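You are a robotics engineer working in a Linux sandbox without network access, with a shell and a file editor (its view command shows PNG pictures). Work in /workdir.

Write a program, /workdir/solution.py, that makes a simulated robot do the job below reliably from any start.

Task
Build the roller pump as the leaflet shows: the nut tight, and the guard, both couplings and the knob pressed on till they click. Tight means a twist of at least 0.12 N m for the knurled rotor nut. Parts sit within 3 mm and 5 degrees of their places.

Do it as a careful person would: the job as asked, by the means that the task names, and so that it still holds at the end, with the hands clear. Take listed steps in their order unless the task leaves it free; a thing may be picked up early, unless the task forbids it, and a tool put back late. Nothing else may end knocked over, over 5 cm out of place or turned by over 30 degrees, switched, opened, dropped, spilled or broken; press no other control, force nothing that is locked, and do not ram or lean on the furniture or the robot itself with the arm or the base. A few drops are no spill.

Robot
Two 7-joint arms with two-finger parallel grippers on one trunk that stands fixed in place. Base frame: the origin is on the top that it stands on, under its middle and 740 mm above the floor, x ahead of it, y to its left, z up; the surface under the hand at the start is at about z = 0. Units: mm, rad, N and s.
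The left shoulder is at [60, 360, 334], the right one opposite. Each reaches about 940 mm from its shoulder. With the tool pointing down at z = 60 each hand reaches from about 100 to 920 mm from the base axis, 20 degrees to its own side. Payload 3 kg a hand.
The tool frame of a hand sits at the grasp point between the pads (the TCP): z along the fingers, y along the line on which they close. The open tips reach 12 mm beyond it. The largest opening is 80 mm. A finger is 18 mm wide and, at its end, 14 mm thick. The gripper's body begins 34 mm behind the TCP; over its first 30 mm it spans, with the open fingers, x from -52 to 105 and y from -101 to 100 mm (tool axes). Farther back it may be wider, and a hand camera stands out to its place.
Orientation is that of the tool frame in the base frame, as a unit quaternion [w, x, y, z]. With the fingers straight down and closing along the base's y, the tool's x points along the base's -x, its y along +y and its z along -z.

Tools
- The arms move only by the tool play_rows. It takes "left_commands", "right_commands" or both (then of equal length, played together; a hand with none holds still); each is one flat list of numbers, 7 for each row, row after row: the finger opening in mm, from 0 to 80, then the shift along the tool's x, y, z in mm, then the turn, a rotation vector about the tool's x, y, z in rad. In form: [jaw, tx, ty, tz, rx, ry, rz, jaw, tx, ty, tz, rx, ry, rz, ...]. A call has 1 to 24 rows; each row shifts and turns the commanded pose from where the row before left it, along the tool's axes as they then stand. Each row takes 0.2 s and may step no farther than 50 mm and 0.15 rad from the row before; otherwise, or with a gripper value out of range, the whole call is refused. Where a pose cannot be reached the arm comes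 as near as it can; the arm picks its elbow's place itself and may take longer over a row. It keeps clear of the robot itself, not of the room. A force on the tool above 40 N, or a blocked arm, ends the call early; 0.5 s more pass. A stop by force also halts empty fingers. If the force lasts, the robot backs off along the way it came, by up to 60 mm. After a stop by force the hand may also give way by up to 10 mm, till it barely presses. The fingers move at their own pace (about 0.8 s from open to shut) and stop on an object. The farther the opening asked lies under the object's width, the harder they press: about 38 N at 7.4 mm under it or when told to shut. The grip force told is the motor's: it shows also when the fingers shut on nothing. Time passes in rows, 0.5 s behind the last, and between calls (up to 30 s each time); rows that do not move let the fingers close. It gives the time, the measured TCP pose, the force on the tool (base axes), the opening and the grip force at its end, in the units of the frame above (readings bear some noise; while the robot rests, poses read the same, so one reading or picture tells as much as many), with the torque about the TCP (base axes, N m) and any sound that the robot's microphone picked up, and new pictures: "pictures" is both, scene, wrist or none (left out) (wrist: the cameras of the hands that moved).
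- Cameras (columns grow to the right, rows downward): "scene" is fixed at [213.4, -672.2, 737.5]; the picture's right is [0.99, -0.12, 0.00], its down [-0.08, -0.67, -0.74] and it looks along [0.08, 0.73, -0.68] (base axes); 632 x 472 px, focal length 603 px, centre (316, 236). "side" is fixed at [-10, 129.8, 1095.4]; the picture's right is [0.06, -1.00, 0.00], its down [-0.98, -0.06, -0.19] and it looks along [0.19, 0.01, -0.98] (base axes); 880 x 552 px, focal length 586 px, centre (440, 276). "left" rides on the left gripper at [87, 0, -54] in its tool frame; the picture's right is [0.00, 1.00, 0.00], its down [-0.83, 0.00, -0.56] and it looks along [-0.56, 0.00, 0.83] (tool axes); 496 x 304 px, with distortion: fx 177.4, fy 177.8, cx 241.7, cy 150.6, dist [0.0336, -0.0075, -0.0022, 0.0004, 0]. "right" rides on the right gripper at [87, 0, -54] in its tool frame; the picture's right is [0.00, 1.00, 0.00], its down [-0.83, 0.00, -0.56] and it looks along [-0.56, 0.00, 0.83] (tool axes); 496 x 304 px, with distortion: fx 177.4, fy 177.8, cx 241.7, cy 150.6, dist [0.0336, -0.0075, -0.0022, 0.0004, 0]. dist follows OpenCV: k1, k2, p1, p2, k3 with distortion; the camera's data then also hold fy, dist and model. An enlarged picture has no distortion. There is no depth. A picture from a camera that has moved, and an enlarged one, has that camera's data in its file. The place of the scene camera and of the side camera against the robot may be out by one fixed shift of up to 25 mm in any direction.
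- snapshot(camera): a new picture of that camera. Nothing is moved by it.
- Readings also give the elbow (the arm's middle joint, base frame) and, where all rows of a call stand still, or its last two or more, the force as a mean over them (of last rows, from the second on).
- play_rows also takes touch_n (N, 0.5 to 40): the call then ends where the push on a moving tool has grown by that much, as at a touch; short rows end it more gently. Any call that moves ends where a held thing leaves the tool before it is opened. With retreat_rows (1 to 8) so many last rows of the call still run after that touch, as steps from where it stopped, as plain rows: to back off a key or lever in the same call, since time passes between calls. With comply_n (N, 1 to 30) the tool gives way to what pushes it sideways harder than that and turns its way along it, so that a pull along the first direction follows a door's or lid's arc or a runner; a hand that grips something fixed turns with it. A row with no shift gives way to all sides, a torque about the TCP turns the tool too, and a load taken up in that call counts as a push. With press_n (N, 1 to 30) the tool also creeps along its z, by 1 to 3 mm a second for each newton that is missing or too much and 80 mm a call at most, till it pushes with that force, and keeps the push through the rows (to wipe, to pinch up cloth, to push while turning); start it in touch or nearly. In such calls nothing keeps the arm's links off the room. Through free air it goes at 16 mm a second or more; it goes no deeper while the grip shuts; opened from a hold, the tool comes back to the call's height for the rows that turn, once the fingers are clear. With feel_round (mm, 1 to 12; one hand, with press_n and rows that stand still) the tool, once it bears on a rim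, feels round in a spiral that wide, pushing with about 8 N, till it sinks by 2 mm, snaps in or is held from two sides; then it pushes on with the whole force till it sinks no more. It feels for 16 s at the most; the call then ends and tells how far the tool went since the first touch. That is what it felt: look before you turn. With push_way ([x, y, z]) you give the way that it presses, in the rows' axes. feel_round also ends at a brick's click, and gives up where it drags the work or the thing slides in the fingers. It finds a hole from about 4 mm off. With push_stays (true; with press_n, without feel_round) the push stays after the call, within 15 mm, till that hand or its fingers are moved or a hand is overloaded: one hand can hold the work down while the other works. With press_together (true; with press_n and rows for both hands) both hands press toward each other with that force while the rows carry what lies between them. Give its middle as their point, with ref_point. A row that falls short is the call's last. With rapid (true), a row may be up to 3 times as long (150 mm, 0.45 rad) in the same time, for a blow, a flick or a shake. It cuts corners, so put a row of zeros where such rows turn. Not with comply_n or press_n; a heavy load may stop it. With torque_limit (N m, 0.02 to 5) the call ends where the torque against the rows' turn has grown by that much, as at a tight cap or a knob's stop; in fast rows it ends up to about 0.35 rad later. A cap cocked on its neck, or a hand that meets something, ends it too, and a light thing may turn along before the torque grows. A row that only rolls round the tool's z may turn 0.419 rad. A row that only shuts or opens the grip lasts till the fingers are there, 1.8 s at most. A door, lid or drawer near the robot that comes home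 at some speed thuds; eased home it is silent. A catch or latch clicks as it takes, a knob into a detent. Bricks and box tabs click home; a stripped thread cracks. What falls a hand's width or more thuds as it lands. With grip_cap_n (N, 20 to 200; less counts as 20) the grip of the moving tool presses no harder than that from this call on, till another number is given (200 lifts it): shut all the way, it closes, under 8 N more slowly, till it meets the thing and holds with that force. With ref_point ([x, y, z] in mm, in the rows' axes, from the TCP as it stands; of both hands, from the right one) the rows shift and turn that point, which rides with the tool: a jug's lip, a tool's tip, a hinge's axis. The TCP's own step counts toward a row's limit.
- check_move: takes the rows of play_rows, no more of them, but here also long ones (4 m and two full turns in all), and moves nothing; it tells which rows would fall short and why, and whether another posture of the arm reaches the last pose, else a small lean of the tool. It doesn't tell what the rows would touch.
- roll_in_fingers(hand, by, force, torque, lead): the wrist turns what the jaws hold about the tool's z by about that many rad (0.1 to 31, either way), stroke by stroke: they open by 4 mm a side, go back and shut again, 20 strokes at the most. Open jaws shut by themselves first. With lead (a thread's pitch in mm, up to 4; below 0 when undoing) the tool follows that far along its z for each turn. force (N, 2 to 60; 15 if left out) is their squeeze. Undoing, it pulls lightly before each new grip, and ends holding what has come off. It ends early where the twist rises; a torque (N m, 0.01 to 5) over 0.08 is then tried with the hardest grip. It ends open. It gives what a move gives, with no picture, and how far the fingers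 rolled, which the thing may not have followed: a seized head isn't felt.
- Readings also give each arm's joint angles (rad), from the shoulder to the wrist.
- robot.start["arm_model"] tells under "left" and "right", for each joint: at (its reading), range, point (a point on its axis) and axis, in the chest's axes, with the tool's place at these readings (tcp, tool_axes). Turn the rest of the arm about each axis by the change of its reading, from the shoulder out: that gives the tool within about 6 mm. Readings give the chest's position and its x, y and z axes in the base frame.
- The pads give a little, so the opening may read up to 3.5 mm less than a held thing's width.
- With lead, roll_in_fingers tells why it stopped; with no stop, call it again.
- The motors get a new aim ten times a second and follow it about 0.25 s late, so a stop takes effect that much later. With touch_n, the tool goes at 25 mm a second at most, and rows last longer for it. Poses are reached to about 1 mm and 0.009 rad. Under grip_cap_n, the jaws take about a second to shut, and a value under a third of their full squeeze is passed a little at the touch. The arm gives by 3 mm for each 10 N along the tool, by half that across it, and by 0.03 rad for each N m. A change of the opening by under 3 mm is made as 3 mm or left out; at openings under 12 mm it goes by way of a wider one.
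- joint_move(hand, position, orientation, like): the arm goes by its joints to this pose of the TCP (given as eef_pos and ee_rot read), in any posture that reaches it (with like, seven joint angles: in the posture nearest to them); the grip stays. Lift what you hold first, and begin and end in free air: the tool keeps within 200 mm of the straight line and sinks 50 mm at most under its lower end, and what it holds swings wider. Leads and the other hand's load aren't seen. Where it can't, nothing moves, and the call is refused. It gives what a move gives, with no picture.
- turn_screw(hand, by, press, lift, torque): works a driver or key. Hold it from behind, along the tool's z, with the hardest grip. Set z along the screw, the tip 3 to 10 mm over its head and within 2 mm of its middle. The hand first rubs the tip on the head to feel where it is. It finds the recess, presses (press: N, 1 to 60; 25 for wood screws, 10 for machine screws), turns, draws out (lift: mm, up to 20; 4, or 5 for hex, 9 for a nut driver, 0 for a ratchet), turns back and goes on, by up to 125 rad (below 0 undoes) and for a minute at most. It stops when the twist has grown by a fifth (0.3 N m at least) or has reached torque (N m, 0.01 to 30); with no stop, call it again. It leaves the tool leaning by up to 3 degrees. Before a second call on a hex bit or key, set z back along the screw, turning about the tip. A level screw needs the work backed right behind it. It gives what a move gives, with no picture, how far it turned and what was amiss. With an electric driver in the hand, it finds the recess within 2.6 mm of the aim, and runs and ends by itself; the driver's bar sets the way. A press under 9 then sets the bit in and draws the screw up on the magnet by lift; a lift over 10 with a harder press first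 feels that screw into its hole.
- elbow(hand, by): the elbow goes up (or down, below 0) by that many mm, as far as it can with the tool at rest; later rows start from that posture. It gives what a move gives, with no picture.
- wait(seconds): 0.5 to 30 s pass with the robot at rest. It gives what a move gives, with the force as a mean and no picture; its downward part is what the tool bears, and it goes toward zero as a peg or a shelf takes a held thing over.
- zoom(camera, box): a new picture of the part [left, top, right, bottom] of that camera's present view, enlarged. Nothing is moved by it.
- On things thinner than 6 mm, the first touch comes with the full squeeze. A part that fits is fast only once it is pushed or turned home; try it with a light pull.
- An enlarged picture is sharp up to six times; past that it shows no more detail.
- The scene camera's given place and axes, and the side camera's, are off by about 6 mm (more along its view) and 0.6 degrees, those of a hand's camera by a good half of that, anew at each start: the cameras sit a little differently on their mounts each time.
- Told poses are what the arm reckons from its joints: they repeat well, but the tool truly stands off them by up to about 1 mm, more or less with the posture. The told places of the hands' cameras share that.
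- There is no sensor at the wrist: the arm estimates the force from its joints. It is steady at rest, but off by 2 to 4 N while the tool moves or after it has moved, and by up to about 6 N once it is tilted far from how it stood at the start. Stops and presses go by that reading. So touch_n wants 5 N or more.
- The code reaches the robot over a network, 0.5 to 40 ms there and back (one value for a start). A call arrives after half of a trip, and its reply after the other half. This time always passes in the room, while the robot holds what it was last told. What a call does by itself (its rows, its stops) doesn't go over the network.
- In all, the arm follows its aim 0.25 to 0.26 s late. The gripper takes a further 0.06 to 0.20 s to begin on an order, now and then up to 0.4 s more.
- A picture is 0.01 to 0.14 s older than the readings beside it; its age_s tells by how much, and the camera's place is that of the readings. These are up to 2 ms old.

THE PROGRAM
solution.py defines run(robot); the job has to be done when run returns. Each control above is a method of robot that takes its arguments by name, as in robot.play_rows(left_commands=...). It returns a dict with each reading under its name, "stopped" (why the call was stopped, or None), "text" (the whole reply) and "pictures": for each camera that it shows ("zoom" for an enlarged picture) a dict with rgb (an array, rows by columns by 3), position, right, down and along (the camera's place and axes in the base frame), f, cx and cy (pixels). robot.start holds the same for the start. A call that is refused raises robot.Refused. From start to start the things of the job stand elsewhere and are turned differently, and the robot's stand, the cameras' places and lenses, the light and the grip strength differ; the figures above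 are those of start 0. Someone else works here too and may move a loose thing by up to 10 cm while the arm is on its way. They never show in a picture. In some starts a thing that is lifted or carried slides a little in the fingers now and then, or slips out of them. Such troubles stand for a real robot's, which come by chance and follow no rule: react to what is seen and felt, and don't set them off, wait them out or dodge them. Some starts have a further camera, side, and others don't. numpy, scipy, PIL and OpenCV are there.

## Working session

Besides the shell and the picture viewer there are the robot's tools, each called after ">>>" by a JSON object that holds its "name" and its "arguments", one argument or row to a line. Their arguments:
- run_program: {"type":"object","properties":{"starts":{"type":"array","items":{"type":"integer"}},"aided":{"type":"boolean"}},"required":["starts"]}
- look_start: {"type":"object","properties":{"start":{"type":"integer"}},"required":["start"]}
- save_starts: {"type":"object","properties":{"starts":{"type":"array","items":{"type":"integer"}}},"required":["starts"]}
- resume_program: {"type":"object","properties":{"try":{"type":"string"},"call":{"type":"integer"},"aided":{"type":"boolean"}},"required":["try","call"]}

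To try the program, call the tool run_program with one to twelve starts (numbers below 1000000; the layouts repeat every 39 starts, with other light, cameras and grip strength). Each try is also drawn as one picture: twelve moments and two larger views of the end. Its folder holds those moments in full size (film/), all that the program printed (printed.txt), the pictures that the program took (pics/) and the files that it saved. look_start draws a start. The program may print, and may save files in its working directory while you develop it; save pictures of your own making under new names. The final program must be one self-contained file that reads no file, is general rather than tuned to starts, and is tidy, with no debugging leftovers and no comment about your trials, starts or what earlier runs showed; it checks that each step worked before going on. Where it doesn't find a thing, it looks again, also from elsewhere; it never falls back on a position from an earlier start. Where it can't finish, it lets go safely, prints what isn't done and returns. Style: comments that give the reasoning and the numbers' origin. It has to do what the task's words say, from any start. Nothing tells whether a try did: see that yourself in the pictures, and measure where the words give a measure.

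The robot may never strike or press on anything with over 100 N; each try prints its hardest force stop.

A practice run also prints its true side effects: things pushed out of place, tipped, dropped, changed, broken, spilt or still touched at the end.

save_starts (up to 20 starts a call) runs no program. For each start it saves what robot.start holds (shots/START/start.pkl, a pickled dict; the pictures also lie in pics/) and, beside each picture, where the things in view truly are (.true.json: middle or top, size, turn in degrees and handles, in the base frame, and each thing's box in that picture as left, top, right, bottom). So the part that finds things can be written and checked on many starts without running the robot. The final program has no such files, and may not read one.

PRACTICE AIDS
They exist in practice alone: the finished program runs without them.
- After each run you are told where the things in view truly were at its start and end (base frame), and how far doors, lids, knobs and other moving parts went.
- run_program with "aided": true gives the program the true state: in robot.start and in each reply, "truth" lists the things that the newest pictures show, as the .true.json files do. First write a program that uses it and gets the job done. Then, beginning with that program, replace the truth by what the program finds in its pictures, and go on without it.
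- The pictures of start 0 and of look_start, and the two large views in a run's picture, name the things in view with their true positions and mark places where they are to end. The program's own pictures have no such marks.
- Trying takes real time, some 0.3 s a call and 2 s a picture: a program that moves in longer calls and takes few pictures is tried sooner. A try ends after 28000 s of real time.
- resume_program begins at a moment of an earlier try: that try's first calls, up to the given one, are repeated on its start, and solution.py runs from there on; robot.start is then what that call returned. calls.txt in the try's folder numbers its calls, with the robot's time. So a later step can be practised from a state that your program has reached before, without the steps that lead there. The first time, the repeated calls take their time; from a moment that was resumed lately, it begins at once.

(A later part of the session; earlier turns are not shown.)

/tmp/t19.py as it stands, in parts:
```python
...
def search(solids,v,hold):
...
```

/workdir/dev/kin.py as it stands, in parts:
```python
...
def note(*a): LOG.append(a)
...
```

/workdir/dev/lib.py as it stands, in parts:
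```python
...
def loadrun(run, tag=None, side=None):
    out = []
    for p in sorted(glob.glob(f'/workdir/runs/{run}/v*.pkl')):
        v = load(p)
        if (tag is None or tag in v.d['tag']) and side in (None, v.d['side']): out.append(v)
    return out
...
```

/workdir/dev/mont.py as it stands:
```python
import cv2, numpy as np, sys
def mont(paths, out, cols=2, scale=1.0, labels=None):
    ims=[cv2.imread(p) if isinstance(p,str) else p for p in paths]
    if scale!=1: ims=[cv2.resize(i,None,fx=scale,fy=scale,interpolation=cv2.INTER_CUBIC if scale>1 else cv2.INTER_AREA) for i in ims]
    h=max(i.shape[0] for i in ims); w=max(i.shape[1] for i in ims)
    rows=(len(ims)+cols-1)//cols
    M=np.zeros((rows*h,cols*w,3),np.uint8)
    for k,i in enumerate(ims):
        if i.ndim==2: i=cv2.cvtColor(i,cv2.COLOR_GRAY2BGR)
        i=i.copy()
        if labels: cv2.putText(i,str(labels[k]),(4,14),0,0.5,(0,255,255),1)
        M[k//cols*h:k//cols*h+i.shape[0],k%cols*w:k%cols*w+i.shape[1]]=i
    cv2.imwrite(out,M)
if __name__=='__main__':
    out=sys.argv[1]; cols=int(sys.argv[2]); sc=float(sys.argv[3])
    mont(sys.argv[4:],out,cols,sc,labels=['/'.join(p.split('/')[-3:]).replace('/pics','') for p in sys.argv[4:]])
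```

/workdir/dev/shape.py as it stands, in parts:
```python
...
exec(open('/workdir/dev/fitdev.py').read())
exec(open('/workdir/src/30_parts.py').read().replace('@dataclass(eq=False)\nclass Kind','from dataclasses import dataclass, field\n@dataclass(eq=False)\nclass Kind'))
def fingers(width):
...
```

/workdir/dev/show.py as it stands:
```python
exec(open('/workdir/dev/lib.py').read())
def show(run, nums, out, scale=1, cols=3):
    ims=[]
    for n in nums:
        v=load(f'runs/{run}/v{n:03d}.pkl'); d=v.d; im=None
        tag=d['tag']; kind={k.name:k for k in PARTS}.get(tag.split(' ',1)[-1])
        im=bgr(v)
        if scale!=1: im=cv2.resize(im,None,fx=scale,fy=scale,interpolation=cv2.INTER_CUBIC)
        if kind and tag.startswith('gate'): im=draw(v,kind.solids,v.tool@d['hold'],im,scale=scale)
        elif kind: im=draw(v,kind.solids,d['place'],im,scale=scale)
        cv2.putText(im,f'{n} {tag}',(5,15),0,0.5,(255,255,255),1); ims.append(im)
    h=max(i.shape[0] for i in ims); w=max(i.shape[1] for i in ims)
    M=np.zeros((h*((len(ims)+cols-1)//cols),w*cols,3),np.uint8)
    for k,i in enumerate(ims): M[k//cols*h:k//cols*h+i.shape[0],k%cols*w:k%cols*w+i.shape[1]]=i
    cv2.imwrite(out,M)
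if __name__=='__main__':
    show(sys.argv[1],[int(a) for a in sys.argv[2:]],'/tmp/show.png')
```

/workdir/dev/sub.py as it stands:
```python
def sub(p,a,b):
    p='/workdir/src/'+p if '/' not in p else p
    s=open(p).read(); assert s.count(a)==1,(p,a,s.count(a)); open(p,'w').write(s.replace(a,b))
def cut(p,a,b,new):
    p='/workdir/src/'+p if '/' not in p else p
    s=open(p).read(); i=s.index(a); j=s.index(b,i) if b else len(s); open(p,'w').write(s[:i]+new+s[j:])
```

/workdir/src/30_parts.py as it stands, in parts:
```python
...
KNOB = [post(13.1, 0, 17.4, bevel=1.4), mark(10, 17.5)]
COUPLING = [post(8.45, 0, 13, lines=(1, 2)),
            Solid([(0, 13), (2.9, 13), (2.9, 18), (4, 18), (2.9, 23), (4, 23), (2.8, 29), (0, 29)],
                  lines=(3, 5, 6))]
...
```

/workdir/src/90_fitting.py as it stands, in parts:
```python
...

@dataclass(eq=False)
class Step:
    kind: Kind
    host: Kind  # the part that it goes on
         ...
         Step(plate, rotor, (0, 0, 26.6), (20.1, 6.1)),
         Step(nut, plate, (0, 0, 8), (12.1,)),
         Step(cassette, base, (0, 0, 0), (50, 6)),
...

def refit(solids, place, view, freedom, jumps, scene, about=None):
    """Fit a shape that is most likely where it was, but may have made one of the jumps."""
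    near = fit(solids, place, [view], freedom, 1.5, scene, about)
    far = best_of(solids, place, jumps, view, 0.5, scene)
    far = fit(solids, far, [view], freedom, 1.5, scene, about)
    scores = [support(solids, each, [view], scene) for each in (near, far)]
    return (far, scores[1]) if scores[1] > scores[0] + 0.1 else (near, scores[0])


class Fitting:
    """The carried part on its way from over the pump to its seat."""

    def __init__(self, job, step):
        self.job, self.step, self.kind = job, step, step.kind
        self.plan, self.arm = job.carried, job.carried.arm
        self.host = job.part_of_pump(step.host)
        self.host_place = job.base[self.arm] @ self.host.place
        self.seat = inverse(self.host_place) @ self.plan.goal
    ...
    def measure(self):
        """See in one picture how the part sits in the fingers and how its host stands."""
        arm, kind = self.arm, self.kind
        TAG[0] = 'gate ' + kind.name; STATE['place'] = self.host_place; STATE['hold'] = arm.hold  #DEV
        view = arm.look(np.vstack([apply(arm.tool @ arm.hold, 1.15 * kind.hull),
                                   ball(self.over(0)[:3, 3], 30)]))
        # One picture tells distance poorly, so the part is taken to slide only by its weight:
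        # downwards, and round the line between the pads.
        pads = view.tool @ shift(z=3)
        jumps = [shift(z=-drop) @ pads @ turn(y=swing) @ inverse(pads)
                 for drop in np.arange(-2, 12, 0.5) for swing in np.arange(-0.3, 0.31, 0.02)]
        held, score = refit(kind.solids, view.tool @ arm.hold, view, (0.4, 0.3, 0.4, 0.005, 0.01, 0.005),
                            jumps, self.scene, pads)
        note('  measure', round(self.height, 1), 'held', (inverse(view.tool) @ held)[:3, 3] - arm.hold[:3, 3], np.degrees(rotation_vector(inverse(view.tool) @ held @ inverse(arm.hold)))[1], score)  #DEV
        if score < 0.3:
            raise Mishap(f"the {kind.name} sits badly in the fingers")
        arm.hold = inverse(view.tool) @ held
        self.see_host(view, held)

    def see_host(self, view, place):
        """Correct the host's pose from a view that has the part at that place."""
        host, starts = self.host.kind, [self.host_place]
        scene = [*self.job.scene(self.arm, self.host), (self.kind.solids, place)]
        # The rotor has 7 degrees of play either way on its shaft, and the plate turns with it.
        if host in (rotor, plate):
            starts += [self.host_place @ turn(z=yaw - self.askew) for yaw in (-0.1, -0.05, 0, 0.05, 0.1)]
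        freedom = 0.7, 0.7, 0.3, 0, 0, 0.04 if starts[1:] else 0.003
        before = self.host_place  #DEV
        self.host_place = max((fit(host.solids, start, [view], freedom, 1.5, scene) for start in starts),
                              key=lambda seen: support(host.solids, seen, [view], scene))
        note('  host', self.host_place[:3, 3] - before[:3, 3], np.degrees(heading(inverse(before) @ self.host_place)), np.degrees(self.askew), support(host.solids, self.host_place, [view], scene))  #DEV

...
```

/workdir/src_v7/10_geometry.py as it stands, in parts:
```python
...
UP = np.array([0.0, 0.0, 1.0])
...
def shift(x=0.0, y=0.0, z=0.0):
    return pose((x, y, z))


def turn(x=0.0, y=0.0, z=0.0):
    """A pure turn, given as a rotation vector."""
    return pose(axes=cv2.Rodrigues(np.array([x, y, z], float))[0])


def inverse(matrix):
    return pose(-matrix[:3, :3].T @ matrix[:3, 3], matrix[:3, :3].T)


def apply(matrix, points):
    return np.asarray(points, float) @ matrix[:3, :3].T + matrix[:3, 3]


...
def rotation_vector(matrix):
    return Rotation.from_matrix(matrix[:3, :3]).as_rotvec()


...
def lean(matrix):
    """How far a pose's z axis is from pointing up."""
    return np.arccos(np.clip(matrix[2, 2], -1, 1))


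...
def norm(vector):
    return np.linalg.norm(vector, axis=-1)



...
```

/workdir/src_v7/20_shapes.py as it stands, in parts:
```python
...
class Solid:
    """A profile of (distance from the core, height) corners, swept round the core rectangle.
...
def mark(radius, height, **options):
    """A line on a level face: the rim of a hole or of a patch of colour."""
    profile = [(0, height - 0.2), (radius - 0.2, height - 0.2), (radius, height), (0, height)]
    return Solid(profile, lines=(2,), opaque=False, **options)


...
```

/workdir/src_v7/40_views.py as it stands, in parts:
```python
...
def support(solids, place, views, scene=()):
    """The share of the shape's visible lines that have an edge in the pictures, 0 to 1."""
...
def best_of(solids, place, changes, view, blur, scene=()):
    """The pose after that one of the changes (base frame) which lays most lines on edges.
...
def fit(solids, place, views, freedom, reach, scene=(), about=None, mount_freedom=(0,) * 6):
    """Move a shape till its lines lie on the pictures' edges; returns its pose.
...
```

```bash
cd /workdir && for r in runs/04[678]_*; do awk -v r=${r#runs/} '/\] [a-z]+( coupling)?$/{part=$3} /passed [0-9]/{p=$0; sub(/.*passed/,"",p)} /went since/{w=$0; sub(/.*first touch:/,"",w); print r, part, p, "->", substr(w,1,90)}' $r/log.txt; done | tr -s ' ' | cut -c5-170; export OMP_NUM_THREADS=1; python3 dev/show.py 048_start63 80 81 82 83 && cp /tmp/show.png /tmp/a.png && python3 dev/show.py 048_start52 58 59 && cp /tmp/show.png /tmp/b.png && python3 - <<'EOF'
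import cv2, numpy as np
a=cv2.imread('/tmp/a.png'); b=cv2.imread('/tmp/b.png'); a[304:,496:]=b[:,:992]; cv2.imwrite('/tmp/show.png',a)
EOF
```

```text
start16 roller 24.70 [-0.31 0.71 35.95] [ 2.3 -1.2 1.3] -> [-2.2, -0.3, -0.6]
start16 roller 24.70 [-2.34 -2.12 35.67] [ 3.8 -0.4 3. ] -> [-1.9, -0.7, -0.1]
start16 roller 24.70 [-4.32 -3.16 35.56] [ 3. -0.9 1.7] -> [-0.5, -1.5, -0.1]
start16 roller 24.70 [ 0.72 1.43 35.89] [-1.1 0.4 1.9] -> [0.4, 1.1, -0.6]
start16 roller 24.70 [ 1.29 1.94 36.01] [-0.5 1.6 1. ] -> [-0.1, -0.8, -0.4]
start16 roller 24.70 [ 1.29 1.26 36.01] [-0.6 0.8 -0.1] -> [1.4, -0.2, -0.6]
start16 roller 24.70 [-0.72 2. 36.59] [ 3.4 -1.8 5. ] -> [-1.0, 2.1, -0.3]
start16 roller 24.70 [-1.87 0.87 36.43] [ 1.3 -1.4 2. ] -> [-1.1, -0.6, -0.3]
start16 roller 24.70 [-0.19 -1.13 36.33] [3.4 0.1 1.6] -> [-0.8, 1.7, -0.1]
start16 roller 24.70 [-0.34 -0.37 36.35] [-1.7 -0.7 2.3] -> [-1.7, -0.8, -0.6]
start16 roller 24.70 [-0.9 1.3 36.1] [-1.7 0. 1.6] -> [-1.0, -1.6, -0.2]
start16 roller 24.70 [-1.56 1.97 35.94] [-1.2 0.5 0.6] -> [-0.8, 1.8, -0.3]
start16 roller 24.70 [-0.4 1.56 35.79] [ 4.2 -0.9 2.5] -> [-1.3, 1.3, -0.7]
start16 roller 24.70 [-3.61 1.26 35.11] [ 2.7 -0.9 2.3] -> [-1.4, -1.3, -0.1]
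start16 roller 24.70 [-4.4 -1.28 35.73] [ 2.6 -1.3 2.3] -> [-0.9, -0.7, -0.1]
start16 roller 24.70 [ 0.46 0.07 35.98] [-1.1 0.1 1.1] -> [1.3, -0.7, -0.4]
start16 roller 24.70 [ 1.24 1.56 35.76] [-0.8 -0.2 1.6] -> [-0.6, 0.9, -0.1]
start16 roller 24.70 [-1.29 1.91 35.66] [-2.2 -0.5 0.5] -> [0.6, 1.0, -0.2]
start16 roller 24.70 [ 0.54 5.35 36.38] [ 2.2 -1.1 3.6] -> [-1.4, -1.2, -0.5]
start16 roller 24.70 [ 2.64 3.45 36.23] [ 1.7 -0.5 2.7] -> [-2.1, -0.3, -0.1]
start16 roller 24.70 [ 2.4 0.74 36.29] [3. 0.5 2.2] -> [-0.8, 1.8, -0.1]
start16 roller 24.70 [-0.89 -0.99 36.49] [-1. 1.2 2.9] -> [0.5, 1.3, -0.8]
start16 roller 24.70 [-0.52 -0.47 36.16] [-1.3 0.3 1.4] -> [-1.5, -1.2, -0.1]
start16 roller 24.70 [ 0.55 0.54 36.2 ] [-0.6 -0.9 1.4] -> [-1.4, -1.2, 0.0]
start16 roller 24.70 [-0.94 -0.79 35.22] [2.8 0.1 2.8] -> [-1.4, -1.1, -0.4]
start16 roller 24.70 [ 0.35 -1.86 35.25] [ 1. -0.1 2.7] -> [-2.0, -1.0, 0.0]
start16 roller 24.70 [ 2.43 -3.66 35.08] [3.5 1.3 3.4] -> [-1.3, 1.3, -0.3]
start16 roller 24.70 [ 0.61 0.97 35.83] [ 0. -0.1 2.8] -> [-2.3, 0.4, -0.3]
start16 roller 24.70 [-1.85 0.71 35.72] [-3.2 -1.1 -1.1] -> [0.4, -2.2, -0.1]
start16 roller 24.70 [-1.24 -1.04 35.64] [-1.9 1.2 1.6] -> [-1.5, 1.7, 0.0]
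start16 roller 24.70 [ 0.6 3.41 36.39] [ 3.3 -0.1 3.4] -> [-1.3, -0.9, -0.1]
start16 roller 24.70 [ 0.71 1.57 36.1 ] [ 1.8 -1.7 2. ] -> [-1.5, -0.5, 0.0]
start16 roller 24.70 [ 1.29 -1.09 35.92] [ 2.3 -1.2 2. ] -> [-1.6, 0.0, 0.0]
start16 roller 24.70 [ 0. -0.93 36.44] [0.6 0.9 2.6] -> [-1.8, -1.5, -0.4]
start16 roller 24.70 [ 0.09 1.57 35.82] [-1.4 0.6 1.8] -> [-1.3, -0.2, 0.1]
start16 roller 24.70 [ 0.14 3.17 35.59] [-1.9 0.8 3.1] -> [-0.9, 1.8, 0.0]
start16 roller 24.70 [-0.31 -1.1 35.33] [ 3.4 -0.6 4.1] -> [-1.4, -0.7, -0.1]
start16 roller 24.70 [ 2.95 -1.24 35.26] [3.7 0.6 1.4] -> [-1.1, 1.5, -0.1]
start16 roller 24.70 [ 3.1 -2.94 35.38] [ 3.6 -1.2 2.9] -> [-1.4, -0.7, -0.1]
start16 roller 24.70 [-1.03 0.5 35.55] [-2.4 1.3 1.7] -> [-1.2, -0.8, 0.1]
start16 roller 24.70 [ 0.09 -0.58 35.68] [-0.7 1.1 2. ] -> [-1.2, -1.3, -0.2]
start16 roller 24.70 [ 0.73 -2.25 35.68] [ 0.6 -0.2 1. ] -> [-1.6, -1.4, 0.0]
start16 roller 24.70 [-2.01 0.28 36.28] [2.3 1.7 4.5] -> [-1.4, -1.1, -0.1]
start16 roller 24.70 [-0.12 -1.47 36.44] [ 3.8 -0.8 2.4] -> [-1.4, 1.7, -0.2]
start16 roller 24.70 [-2.09 -4.12 36.27] [ 2.2 -0.1 2.6] -> [-0.5, 1.1, 0.1]
start16 roller 24.70 [-0.42 1. 35.11] [ 1.3 -0.7 2. ] -> [-1.0, -0.9, -0.1]
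start16 roller 24.70 [-2.35 0.13 35.02] [2.5 0.2 0.8] -> [-2.7, -0.3, 0.0]
start16 roller 24.70 [-4.03 -1.87 35.15] [4.6 0.2 1.6] -> [-2.0, 1.1, -0.1]
start16 roller 24.70 [-0.9 0.56 36. ] [0.8 0.3 2. ] -> [-1.4, 1.8, -0.4]
start16 roller 24.70 [ 1.19 -1.55 35.84] [-1.1 0.9 1.5] -> [-1.3, -1.8, -0.1]
start16 roller 24.70 [ 2.53 0.01 35.51] [-0.8 0.8 1.5] -> [-1.5, -1.4, 0.0]
start16 roller 24.70 [ 0.64 1.37 36.07] [-1.2 0.1 1.3] -> [-1.1, 0.9, 0.0]
start16 roller 24.70 [-0.85 2.63 35.68] [-1.3 1.6 0.2] -> [-1.2, -1.3, -0.2]
start16 roller 24.70 [-2.06 1.62 36.08] [-1.4 -0.6 1.3] -> [-0.8, -1.7, -0.1]
start16 roller 24.70 [-0.74 0. 35.78] [0. 0.6 1.7] -> [0.7, -1.7, 0.0]
start16 roller 24.70 [-3.11 0.05 35.66] [ 0. -0.9 1.8] -> [1.1, -1.4, 0.0]
start16 roller 24.70 [-4.1 -0.71 35.61] [-0.8 -0.1 1.3] -> [-1.8, 1.1, 0.0]
start25 roller 24.70 [ 0.74 0.14 22.92] [ 0.2 -0.7 0.5] -> [-0.3, 0.8, -22.2] | stop 5 (left hand): it sank and bears again, or is held from two sid
start25 nut 12.10 [ 0.1 -0.18 11.3 ] [-0.1 -0.2 0.5] -> [0.2, 1.3, -4.9] | stop 5 (left hand): it sank and bears again, or is held from two sides
start64 roller 24.70 [-0.05 -0.2 22.8 ] [-3.3 0.7 1.3] -> [0.2, 1.1, -22.0] | stop 5 (left hand): it sank and bears again, or is held from two side
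start52 nut 12.10 [ 0.1 0.69 11.51] [-1.7 -0.2 3.2] -> [-1.8, -1.1, -9.1] | stop 5 (left hand): the force on the tool passed its limit at 42 N (
start60 roller 24.70 [ 0.42 0.03 22.76] [ 2.8 0.2 -0.6] -> [0.0, -1.5, -0.4]
start61 roller 24.70 [-0.53 -0.71 23.06] [-1.6 1.7 -0.1] -> [0.1, -0.3, -22.0] | stop 5 (right hand): it sank and bears again, or is held from two si
start63 nut 12.10 [ 0.21 -0.1 12.32] [ 0. -2.3 0.7] -> [-1.5, 1.0, -13.3]
start65 roller 24.70 [ 0.25 0.11 22.96] [-0.3 -1.3 1.6] -> [-0.1, -1.4, -0.4] | stop 5 (right hand): it sank and bears again, or is held from two si
start65 nut 12.10 [ 0.08 -0.27 11.55] [-1. -0.2 0.8] -> [-1.0, -0.4, -4.7] | stop 5 (right hand): it sank and bears again, or is held from two si
start66 nut 12.10 [ 0.2 -0.85 10.85] [-2.1 1.3 2.6] -> [-0.7, 0.4, -6.5]
start67 roller 24.70 [ 0.3 -0.2 23.43] [-2. -1.5 -0.5] -> [-0.7, -0.6, -22.1] | stop 5 (right hand): it sank and bears again, or is held from two s
start68 roller 24.70 [-0.75 -0.12 23.07] [ 0.5 -0.2 1.1] -> [-0.2, 1.2, -22.3] | stop 5 (left hand): it sank and bears again, or is held from two sid
start68 nut 12.10 [ 0.22 0.14 11.73] [0. 1.9 1.8] -> [0.0, 0.8, -5.0] | stop 5 (left hand): it sank and bears again, or is held from two sidesTraceback (most recent call last):
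  File "<stdin>", line 2, in <module>
ValueError: could not broadcast input array from shape (305,992,3) into shape (306,992,3)
```

View /tmp/show.png

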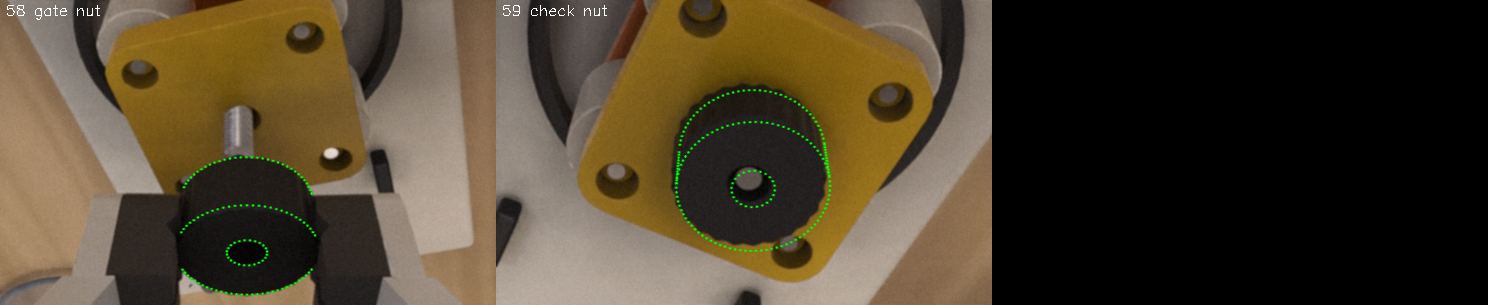

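```bash
cd /workdir && export OMP_NUM_THREADS=1 && rm -rf src_v8 && cp -r src src_v8
cat > /tmp/e1.py <<'EOF'
exec(open('dev/sub.py').read())
cut('30_parts.py', "COUPLING = [", "\n\n@dataclass", '''COUPLING = [Solid([(0, 0), (8, 0), (8.42, 0.4), (8.42, 13.4), (7.4, 14.4), (0, 14.4)], lines=(3,)),
            Solid([(0, 14.4), (2.95, 14.4), (2.95, 18.4), (4, 18.4), (2.95, 23.4), (4, 23.4),
                   (2.8, 29.4), (0, 29.4)], lines=(6,)), mark(1.7, 29.4)]
''')
sub('90_fitting.py', "Step(nut, plate, (0, 0, 8), (12.1,))", "Step(nut, base, (0, 0, 36.1), (12.1,))")
sub('90_fitting.py', '''        # The rotor has 7 degrees of play either way on its shaft, and the plate turns with it.
        if host in (rotor, plate):
''', '''        if host is rotor:  # it has 7 degrees of play either way on its shaft
''')
sub('90_fitting.py', "0.04 if starts[1:] else 0.003", "0.04 if host is rotor else 0.003")
cut('90_fitting.py', "        # One picture tells distance poorly", "        note('  measure'", '''        # One picture tells distance poorly, so the part is taken to slide only by its weight: round
        # the line between the pads, and downwards as the hand stands now or stood at the grip.
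        pads, take = view.tool @ shift(z=3), self.plan.thing.place @ self.plan.grip.tool
        jumps = [[shift(*-drop * up) @ pads @ turn(y=swing) @ inverse(pads)
                  for drop in np.arange(-3, 12, 0.4) for swing in np.arange(-0.3, 0.31, 0.02)]
                 for up in (UP, view.tool[:3, :3] @ take[2, :3])]
        held, score = refit(kind.solids, view.tool @ arm.hold, view,
                            (0.5, 0.3, 0.5, 0.005, 0.01, 0.005), jumps, self.scene, pads)
''')
cut('90_fitting.py', "def refit(", "class Fitting", '''def refit(solids, place, view, freedom, jumps, scene, about=None):
    """Fit a shape that is most likely where it was, but may have made a jump from one of the lists.

    Returns its pose and how well the picture bears that out.
    """
    starts = [place, *(best_of(solids, place, some, view, 0.4, scene) for some in jumps)]
    places = [fit(solids, start, [view], freedom, 1.0, scene, about) for start in starts]
    scores = [support(solids, each, [view], scene) for each in places]
    best = np.argmax(np.subtract(scores, [0] + [0.1] * len(jumps)))
    return places[best], scores[best]


''')
EOF
python3 /tmp/e1.py; cat > /tmp/t21.py <<'EOF'
exec(open('/tmp/t19.py').read().split("if __name__")[0])
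def measure(kind,v,hold,lying):
    pads=v.tool@shift(z=3); P=v.tool@hold
    up2=np.cross(v.tool[:3,1],UP); up2*=np.sign(up2@-v.tool[:3,2]) if abs(v.tool[2,0])>0.1 else 1
    jumps=[[shift(*-drop*up)@pads@turn(y=swing)@inverse(pads) for drop in np.arange(-3,12,0.4) for swing in np.arange(-0.3,0.31,0.02)] for up in (UP,up2)[:1+lying]]
    return refit(kind.solids,P,v,(0.5,0.3,0.5,0.005,0.01,0.005),jumps,[],pads),up2
def err(Q,T,v):
    d=apply(Q,(0,0,0))-apply(T,(0,0,0)); return norm(d[:2]),d[2],np.degrees(rotation_vector(inverse(v.tool)@Q@inverse(T)@v.tool))[1]
rng=np.random.default_rng(0)
for run in sorted(glob.glob('runs/04[78]_*')):
    last=-5
    for v in loadrun(run[5:],'let coupling'):
        if not v.d['tag'].startswith('gate'): continue
        n=int(v.path[-7:-4]); first=n!=last+1; last=n
        if not first: continue
        hold=v.d['hold']@shift(z=-0.4); s,T,*_,th=search(COUPLING,v,hold); lying=abs(v.tool[2,0])>0.1
        (Q,sc),up2=measure(inlet,v,hold,lying); out=['%.1f %4.1f %4.1f s%.2f'%(*err(Q,T,v),sc)]
        for d in (-4*UP,-2*up2*lying,1.5*up2*lying):
            (Q,sc),_=measure(inlet,v,inverse(v.tool)@shift(*-d)@T,lying); out.append('%.1f %4.1f %4.1f s%.2f'%(*err(Q,T,v),sc))
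        print(run[14:],n,'th%3.0f %.2f'%(th,s),*out,sep=' | ')
EOF
python3 /tmp/t21.py
```

```text
55 | 124 | th 83 0.80 | 0.6 -0.1  0.5 s0.69 | 0.1 -0.0  1.1 s0.75 | 1.9 -0.3  0.0 s0.62 | 1.5  0.2 -0.0 s0.79
55 | 141 | th  9 0.72 | 0.2 -0.0  0.5 s0.73 | 0.1 -0.5 -0.0 s0.70 | 1.1  0.3  4.7 s0.60 | 0.0  0.0 -0.0 s0.72
64 | 138 | th 20 0.84 | 0.1 -0.5 -0.3 s0.81 | 0.1 -0.7 -0.9 s0.77 | 0.3 -0.1 -0.8 s0.78 | 0.0 -0.0 -0.1 s0.84
64 | 167 | th 56 0.59 | 0.6  0.3  0.3 s0.54 | 0.1  0.2 -1.1 s0.57 | 0.1 -0.0 -0.0 s0.59 | 0.1 -0.0 -0.0 s0.59
49 | 136 | th 73 0.89 | 0.2 -0.1 -0.8 s0.80 | 0.2 -0.0 -1.1 s0.85 | 0.2  0.1 -0.0 s0.88 | 1.4  0.3 -0.0 s0.86
49 | 153 | th 58 0.76 | 0.4 -0.0  0.9 s0.74 | 0.1 -0.2  1.1 s0.75 | 0.0 -0.0  0.0 s0.76 | 0.0 -0.0  0.0 s0.76
52 | 78 | th 35 0.72 | 0.0  0.0  0.0 s0.72 | 0.1 -0.1 -0.0 s0.72 | 0.1  0.1 -0.0 s0.71 | 0.0 -0.0  0.0 s0.72
52 | 83 | th 12 0.71 | 0.1 -0.1  0.0 s0.68 | 0.6  0.0  2.3 s0.49 | 0.0 -0.0  0.0 s0.71 | 0.0 -0.0  0.0 s0.71
56 | 102 | th 10 0.57 | 0.1  0.4 -0.0 s0.58 | 0.3  4.0 -0.0 s0.44 | 1.2 -0.1 -4.5 s0.54 | 0.8 -0.2 -3.6 s0.53
60 | 102 | th 82 0.81 | 0.7 -0.2  0.7 s0.74 | 0.1  0.0  1.1 s0.78 | 1.9 -0.3  0.0 s0.64 | 1.5  0.2 -0.0 s0.80
60 | 131 | th 10 0.77 | 0.2 -0.4  0.1 s0.74 | 0.1 -1.2 -0.2 s0.67 | 0.0  0.1 -0.0 s0.76 | 0.0  0.1 -0.0 s0.76
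61 | 114 | th 81 0.74 | 0.6 -0.1  0.6 s0.67 | 0.1  0.1  1.1 s0.74 | 1.9 -0.3  0.0 s0.61 | 1.5  0.2 -0.1 s0.80
61 | 119 | th 20 0.78 | 0.2 -0.8 -0.3 s0.72 | 0.1 -0.1 -0.0 s0.77 | 0.0  0.1  0.0 s0.78 | 0.0 -0.0  0.0 s0.78
63 | 102 | th 79 0.78 | 0.6 -0.2  0.3 s0.70 | 0.1  0.0  1.1 s0.77 | 0.5 -0.1  0.0 s0.75 | 1.4  0.3 -0.0 s0.83
63 | 107 | th 12 0.79 | 0.1 -0.1  0.0 s0.76 | 0.0 -3.0 -1.2 s0.68 | 0.0  0.0 -0.0 s0.80 | 0.0  0.1 -0.0 s0.80
65 | 90 | th 52 0.77 | 0.7 -0.5  2.4 s0.75 | 0.0 -0.1 -0.0 s0.76 | 0.5  0.2 -0.0 s0.78 | 1.2  0.5 -0.0 s0.79
65 | 95 | th 36 0.80 | 0.1 -0.4 -1.1 s0.81 | 0.0 -0.1 -0.1 s0.80 | 0.4 -0.0 -1.1 s0.80 | 0.0 -0.0 -0.1 s0.79
66 | 78 | th 36 0.79 | 0.0 -0.5 -1.1 s0.77 | 0.0 -0.5 -1.1 s0.79 | 0.4 -0.0 -1.1 s0.78 | 0.0  0.0 -0.1 s0.79
66 | 95 | th 34 0.75 | 0.3  0.1 -0.7 s0.74 | 0.1  0.1  0.0 s0.76 | 0.1 -0.1 -0.0 s0.75 | 0.0 -0.1 -0.0 s0.76
67 | 78 | th 51 0.67 | 0.6 -0.3 -2.3 s0.71 | 0.2 -0.3 -2.3 s0.65 | 2.0  0.1 -4.6 s0.70 | 2.5  0.6 -4.6 s0.80
67 | 95 | th 10 0.72 | 0.0 -0.3 -0.0 s0.69 | 0.2  0.7  0.8 s0.69 | 1.0  0.2  4.6 s0.54 | 0.0  0.1 -0.0 s0.73
67 | 108 | th 35 0.75 | 0.1 -0.5 -1.1 s0.71 | 0.0 -0.1 -0.1 s0.74 | 0.1  0.1 -0.1 s0.76 | 0.0 -0.0 -0.1 s0.75
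68 | 90 | th 81 0.73 | 0.2 -0.0  1.4 s0.77 | 0.1 -0.1  1.1 s0.76 | 0.4 -0.1  1.1 s0.73 | 1.5  0.2  0.0 s0.80
68 | 119 | th 56 0.61 | 0.2  0.1  0.0 s0.61 | 0.1 -0.2  1.0 s0.59 | 0.0 -0.0 -0.0 s0.60 | 0.0 -0.0 -0.0 s0.60
```

```bash
cd /workdir && export OMP_NUM_THREADS=1 && cat > /tmp/t22.py <<'EOF'
exec(open('/workdir/dev/lib.py').read())
def model(L=29.4,r=8.42):
    k=L/29.4
    return [Solid([(0,0),(r-.42,0),(r,0.4),(r,13.4*k),(r-1,14.4*k),(0,14.4*k)],lines=(3,)),
     Solid([(0,14.4*k),(2.95,14.4*k),(2.95,18.4*k),(4,18.4*k),(2.95,23.4*k),(4,23.4*k),(2.8,L),(0,L)],lines=(6,)),mark(1.7,L)]
pairs=[]
for run in sorted(glob.glob('runs/04[78]_*')):
    vs=[v for v in loadrun(run[5:],'let coupling') if v.d['tag'].startswith('pick')]
    for a,b in zip(vs,vs[1:]):
        if int(b.path[-7:-4])==int(a.path[-7:-4])+1 and norm(a.eye-b.eye)<120 and lean(b.d['place'])>1: pairs.append((a,b))
print(len(pairs))
for L,r in ((29.4,8.42),(29.2,8.42),(29.0,8.42),(29.2,8.52)):
    m=model(L,r); res=[]
    for a,b in pairs:
        P=b.d['place']@shift(z=-.3); mid=shift(*apply(P,(0,0,14)))
        P=fit(m,P,[a,b],(1,1,1,0,0,.03),1.0,about=mid); mid=shift(*apply(P,(0,0,14)))
        Q=fit(m,P,[b],(2,2,2,0,0,.03),0.5,about=mid); ray=mid[:3,3]-b.eye; ray/=norm(ray)
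        res.append((abs(ray@P[:3,2]),(Q[:3,3]-P[:3,3])@ray,apply(P,(0,0,14))[2],support(m,P,[a,b])))
    res=np.array(res); side=res[:,0]<0.45
    print(L,r,'side',side.sum(),res[side,1].mean().round(2),res[side,1].std().round(2),'end',res[~side,1].mean().round(2),res[~side,1].std().round(2),'z',res[:,2].mean().round(2),res[:,2].std().round(2),'s',res[:,3].mean().round(3))
EOF
python3 /tmp/t22.py
```

```text
35
29.4 8.42 side 14 1.14 0.85 end -0.26 0.66 z 8.61 0.39 s 0.684
29.2 8.42 side 14 0.97 0.73 end -0.39 0.59 z 8.59 0.42 s 0.713
29.0 8.42 side 14 0.74 0.53 end -0.56 0.52 z 8.59 0.42 s 0.73
29.2 8.52 side 14 0.82 0.74 end -0.03 0.49 z 8.52 0.4 s 0.722
```

```bash
cd /workdir && ls && wc -l src/*.py
```

```text
dev
pics
runs
shots
solution.py
src
src_v7
src_v8
start0
view
    14 src/00_head.py
    86 src/10_geometry.py
   159 src/20_shapes.py
    93 src/30_parts.py
   163 src/40_views.py
   172 src/50_finding.py
    68 src/55_linkage.py
   230 src/60_arm.py
   215 src/70_planning.py
   216 src/80_bench.py
   124 src/85_grips.py
   256 src/87_handling.py
   202 src/90_fitting.py
    71 src/95_job.py
  2069 total
```

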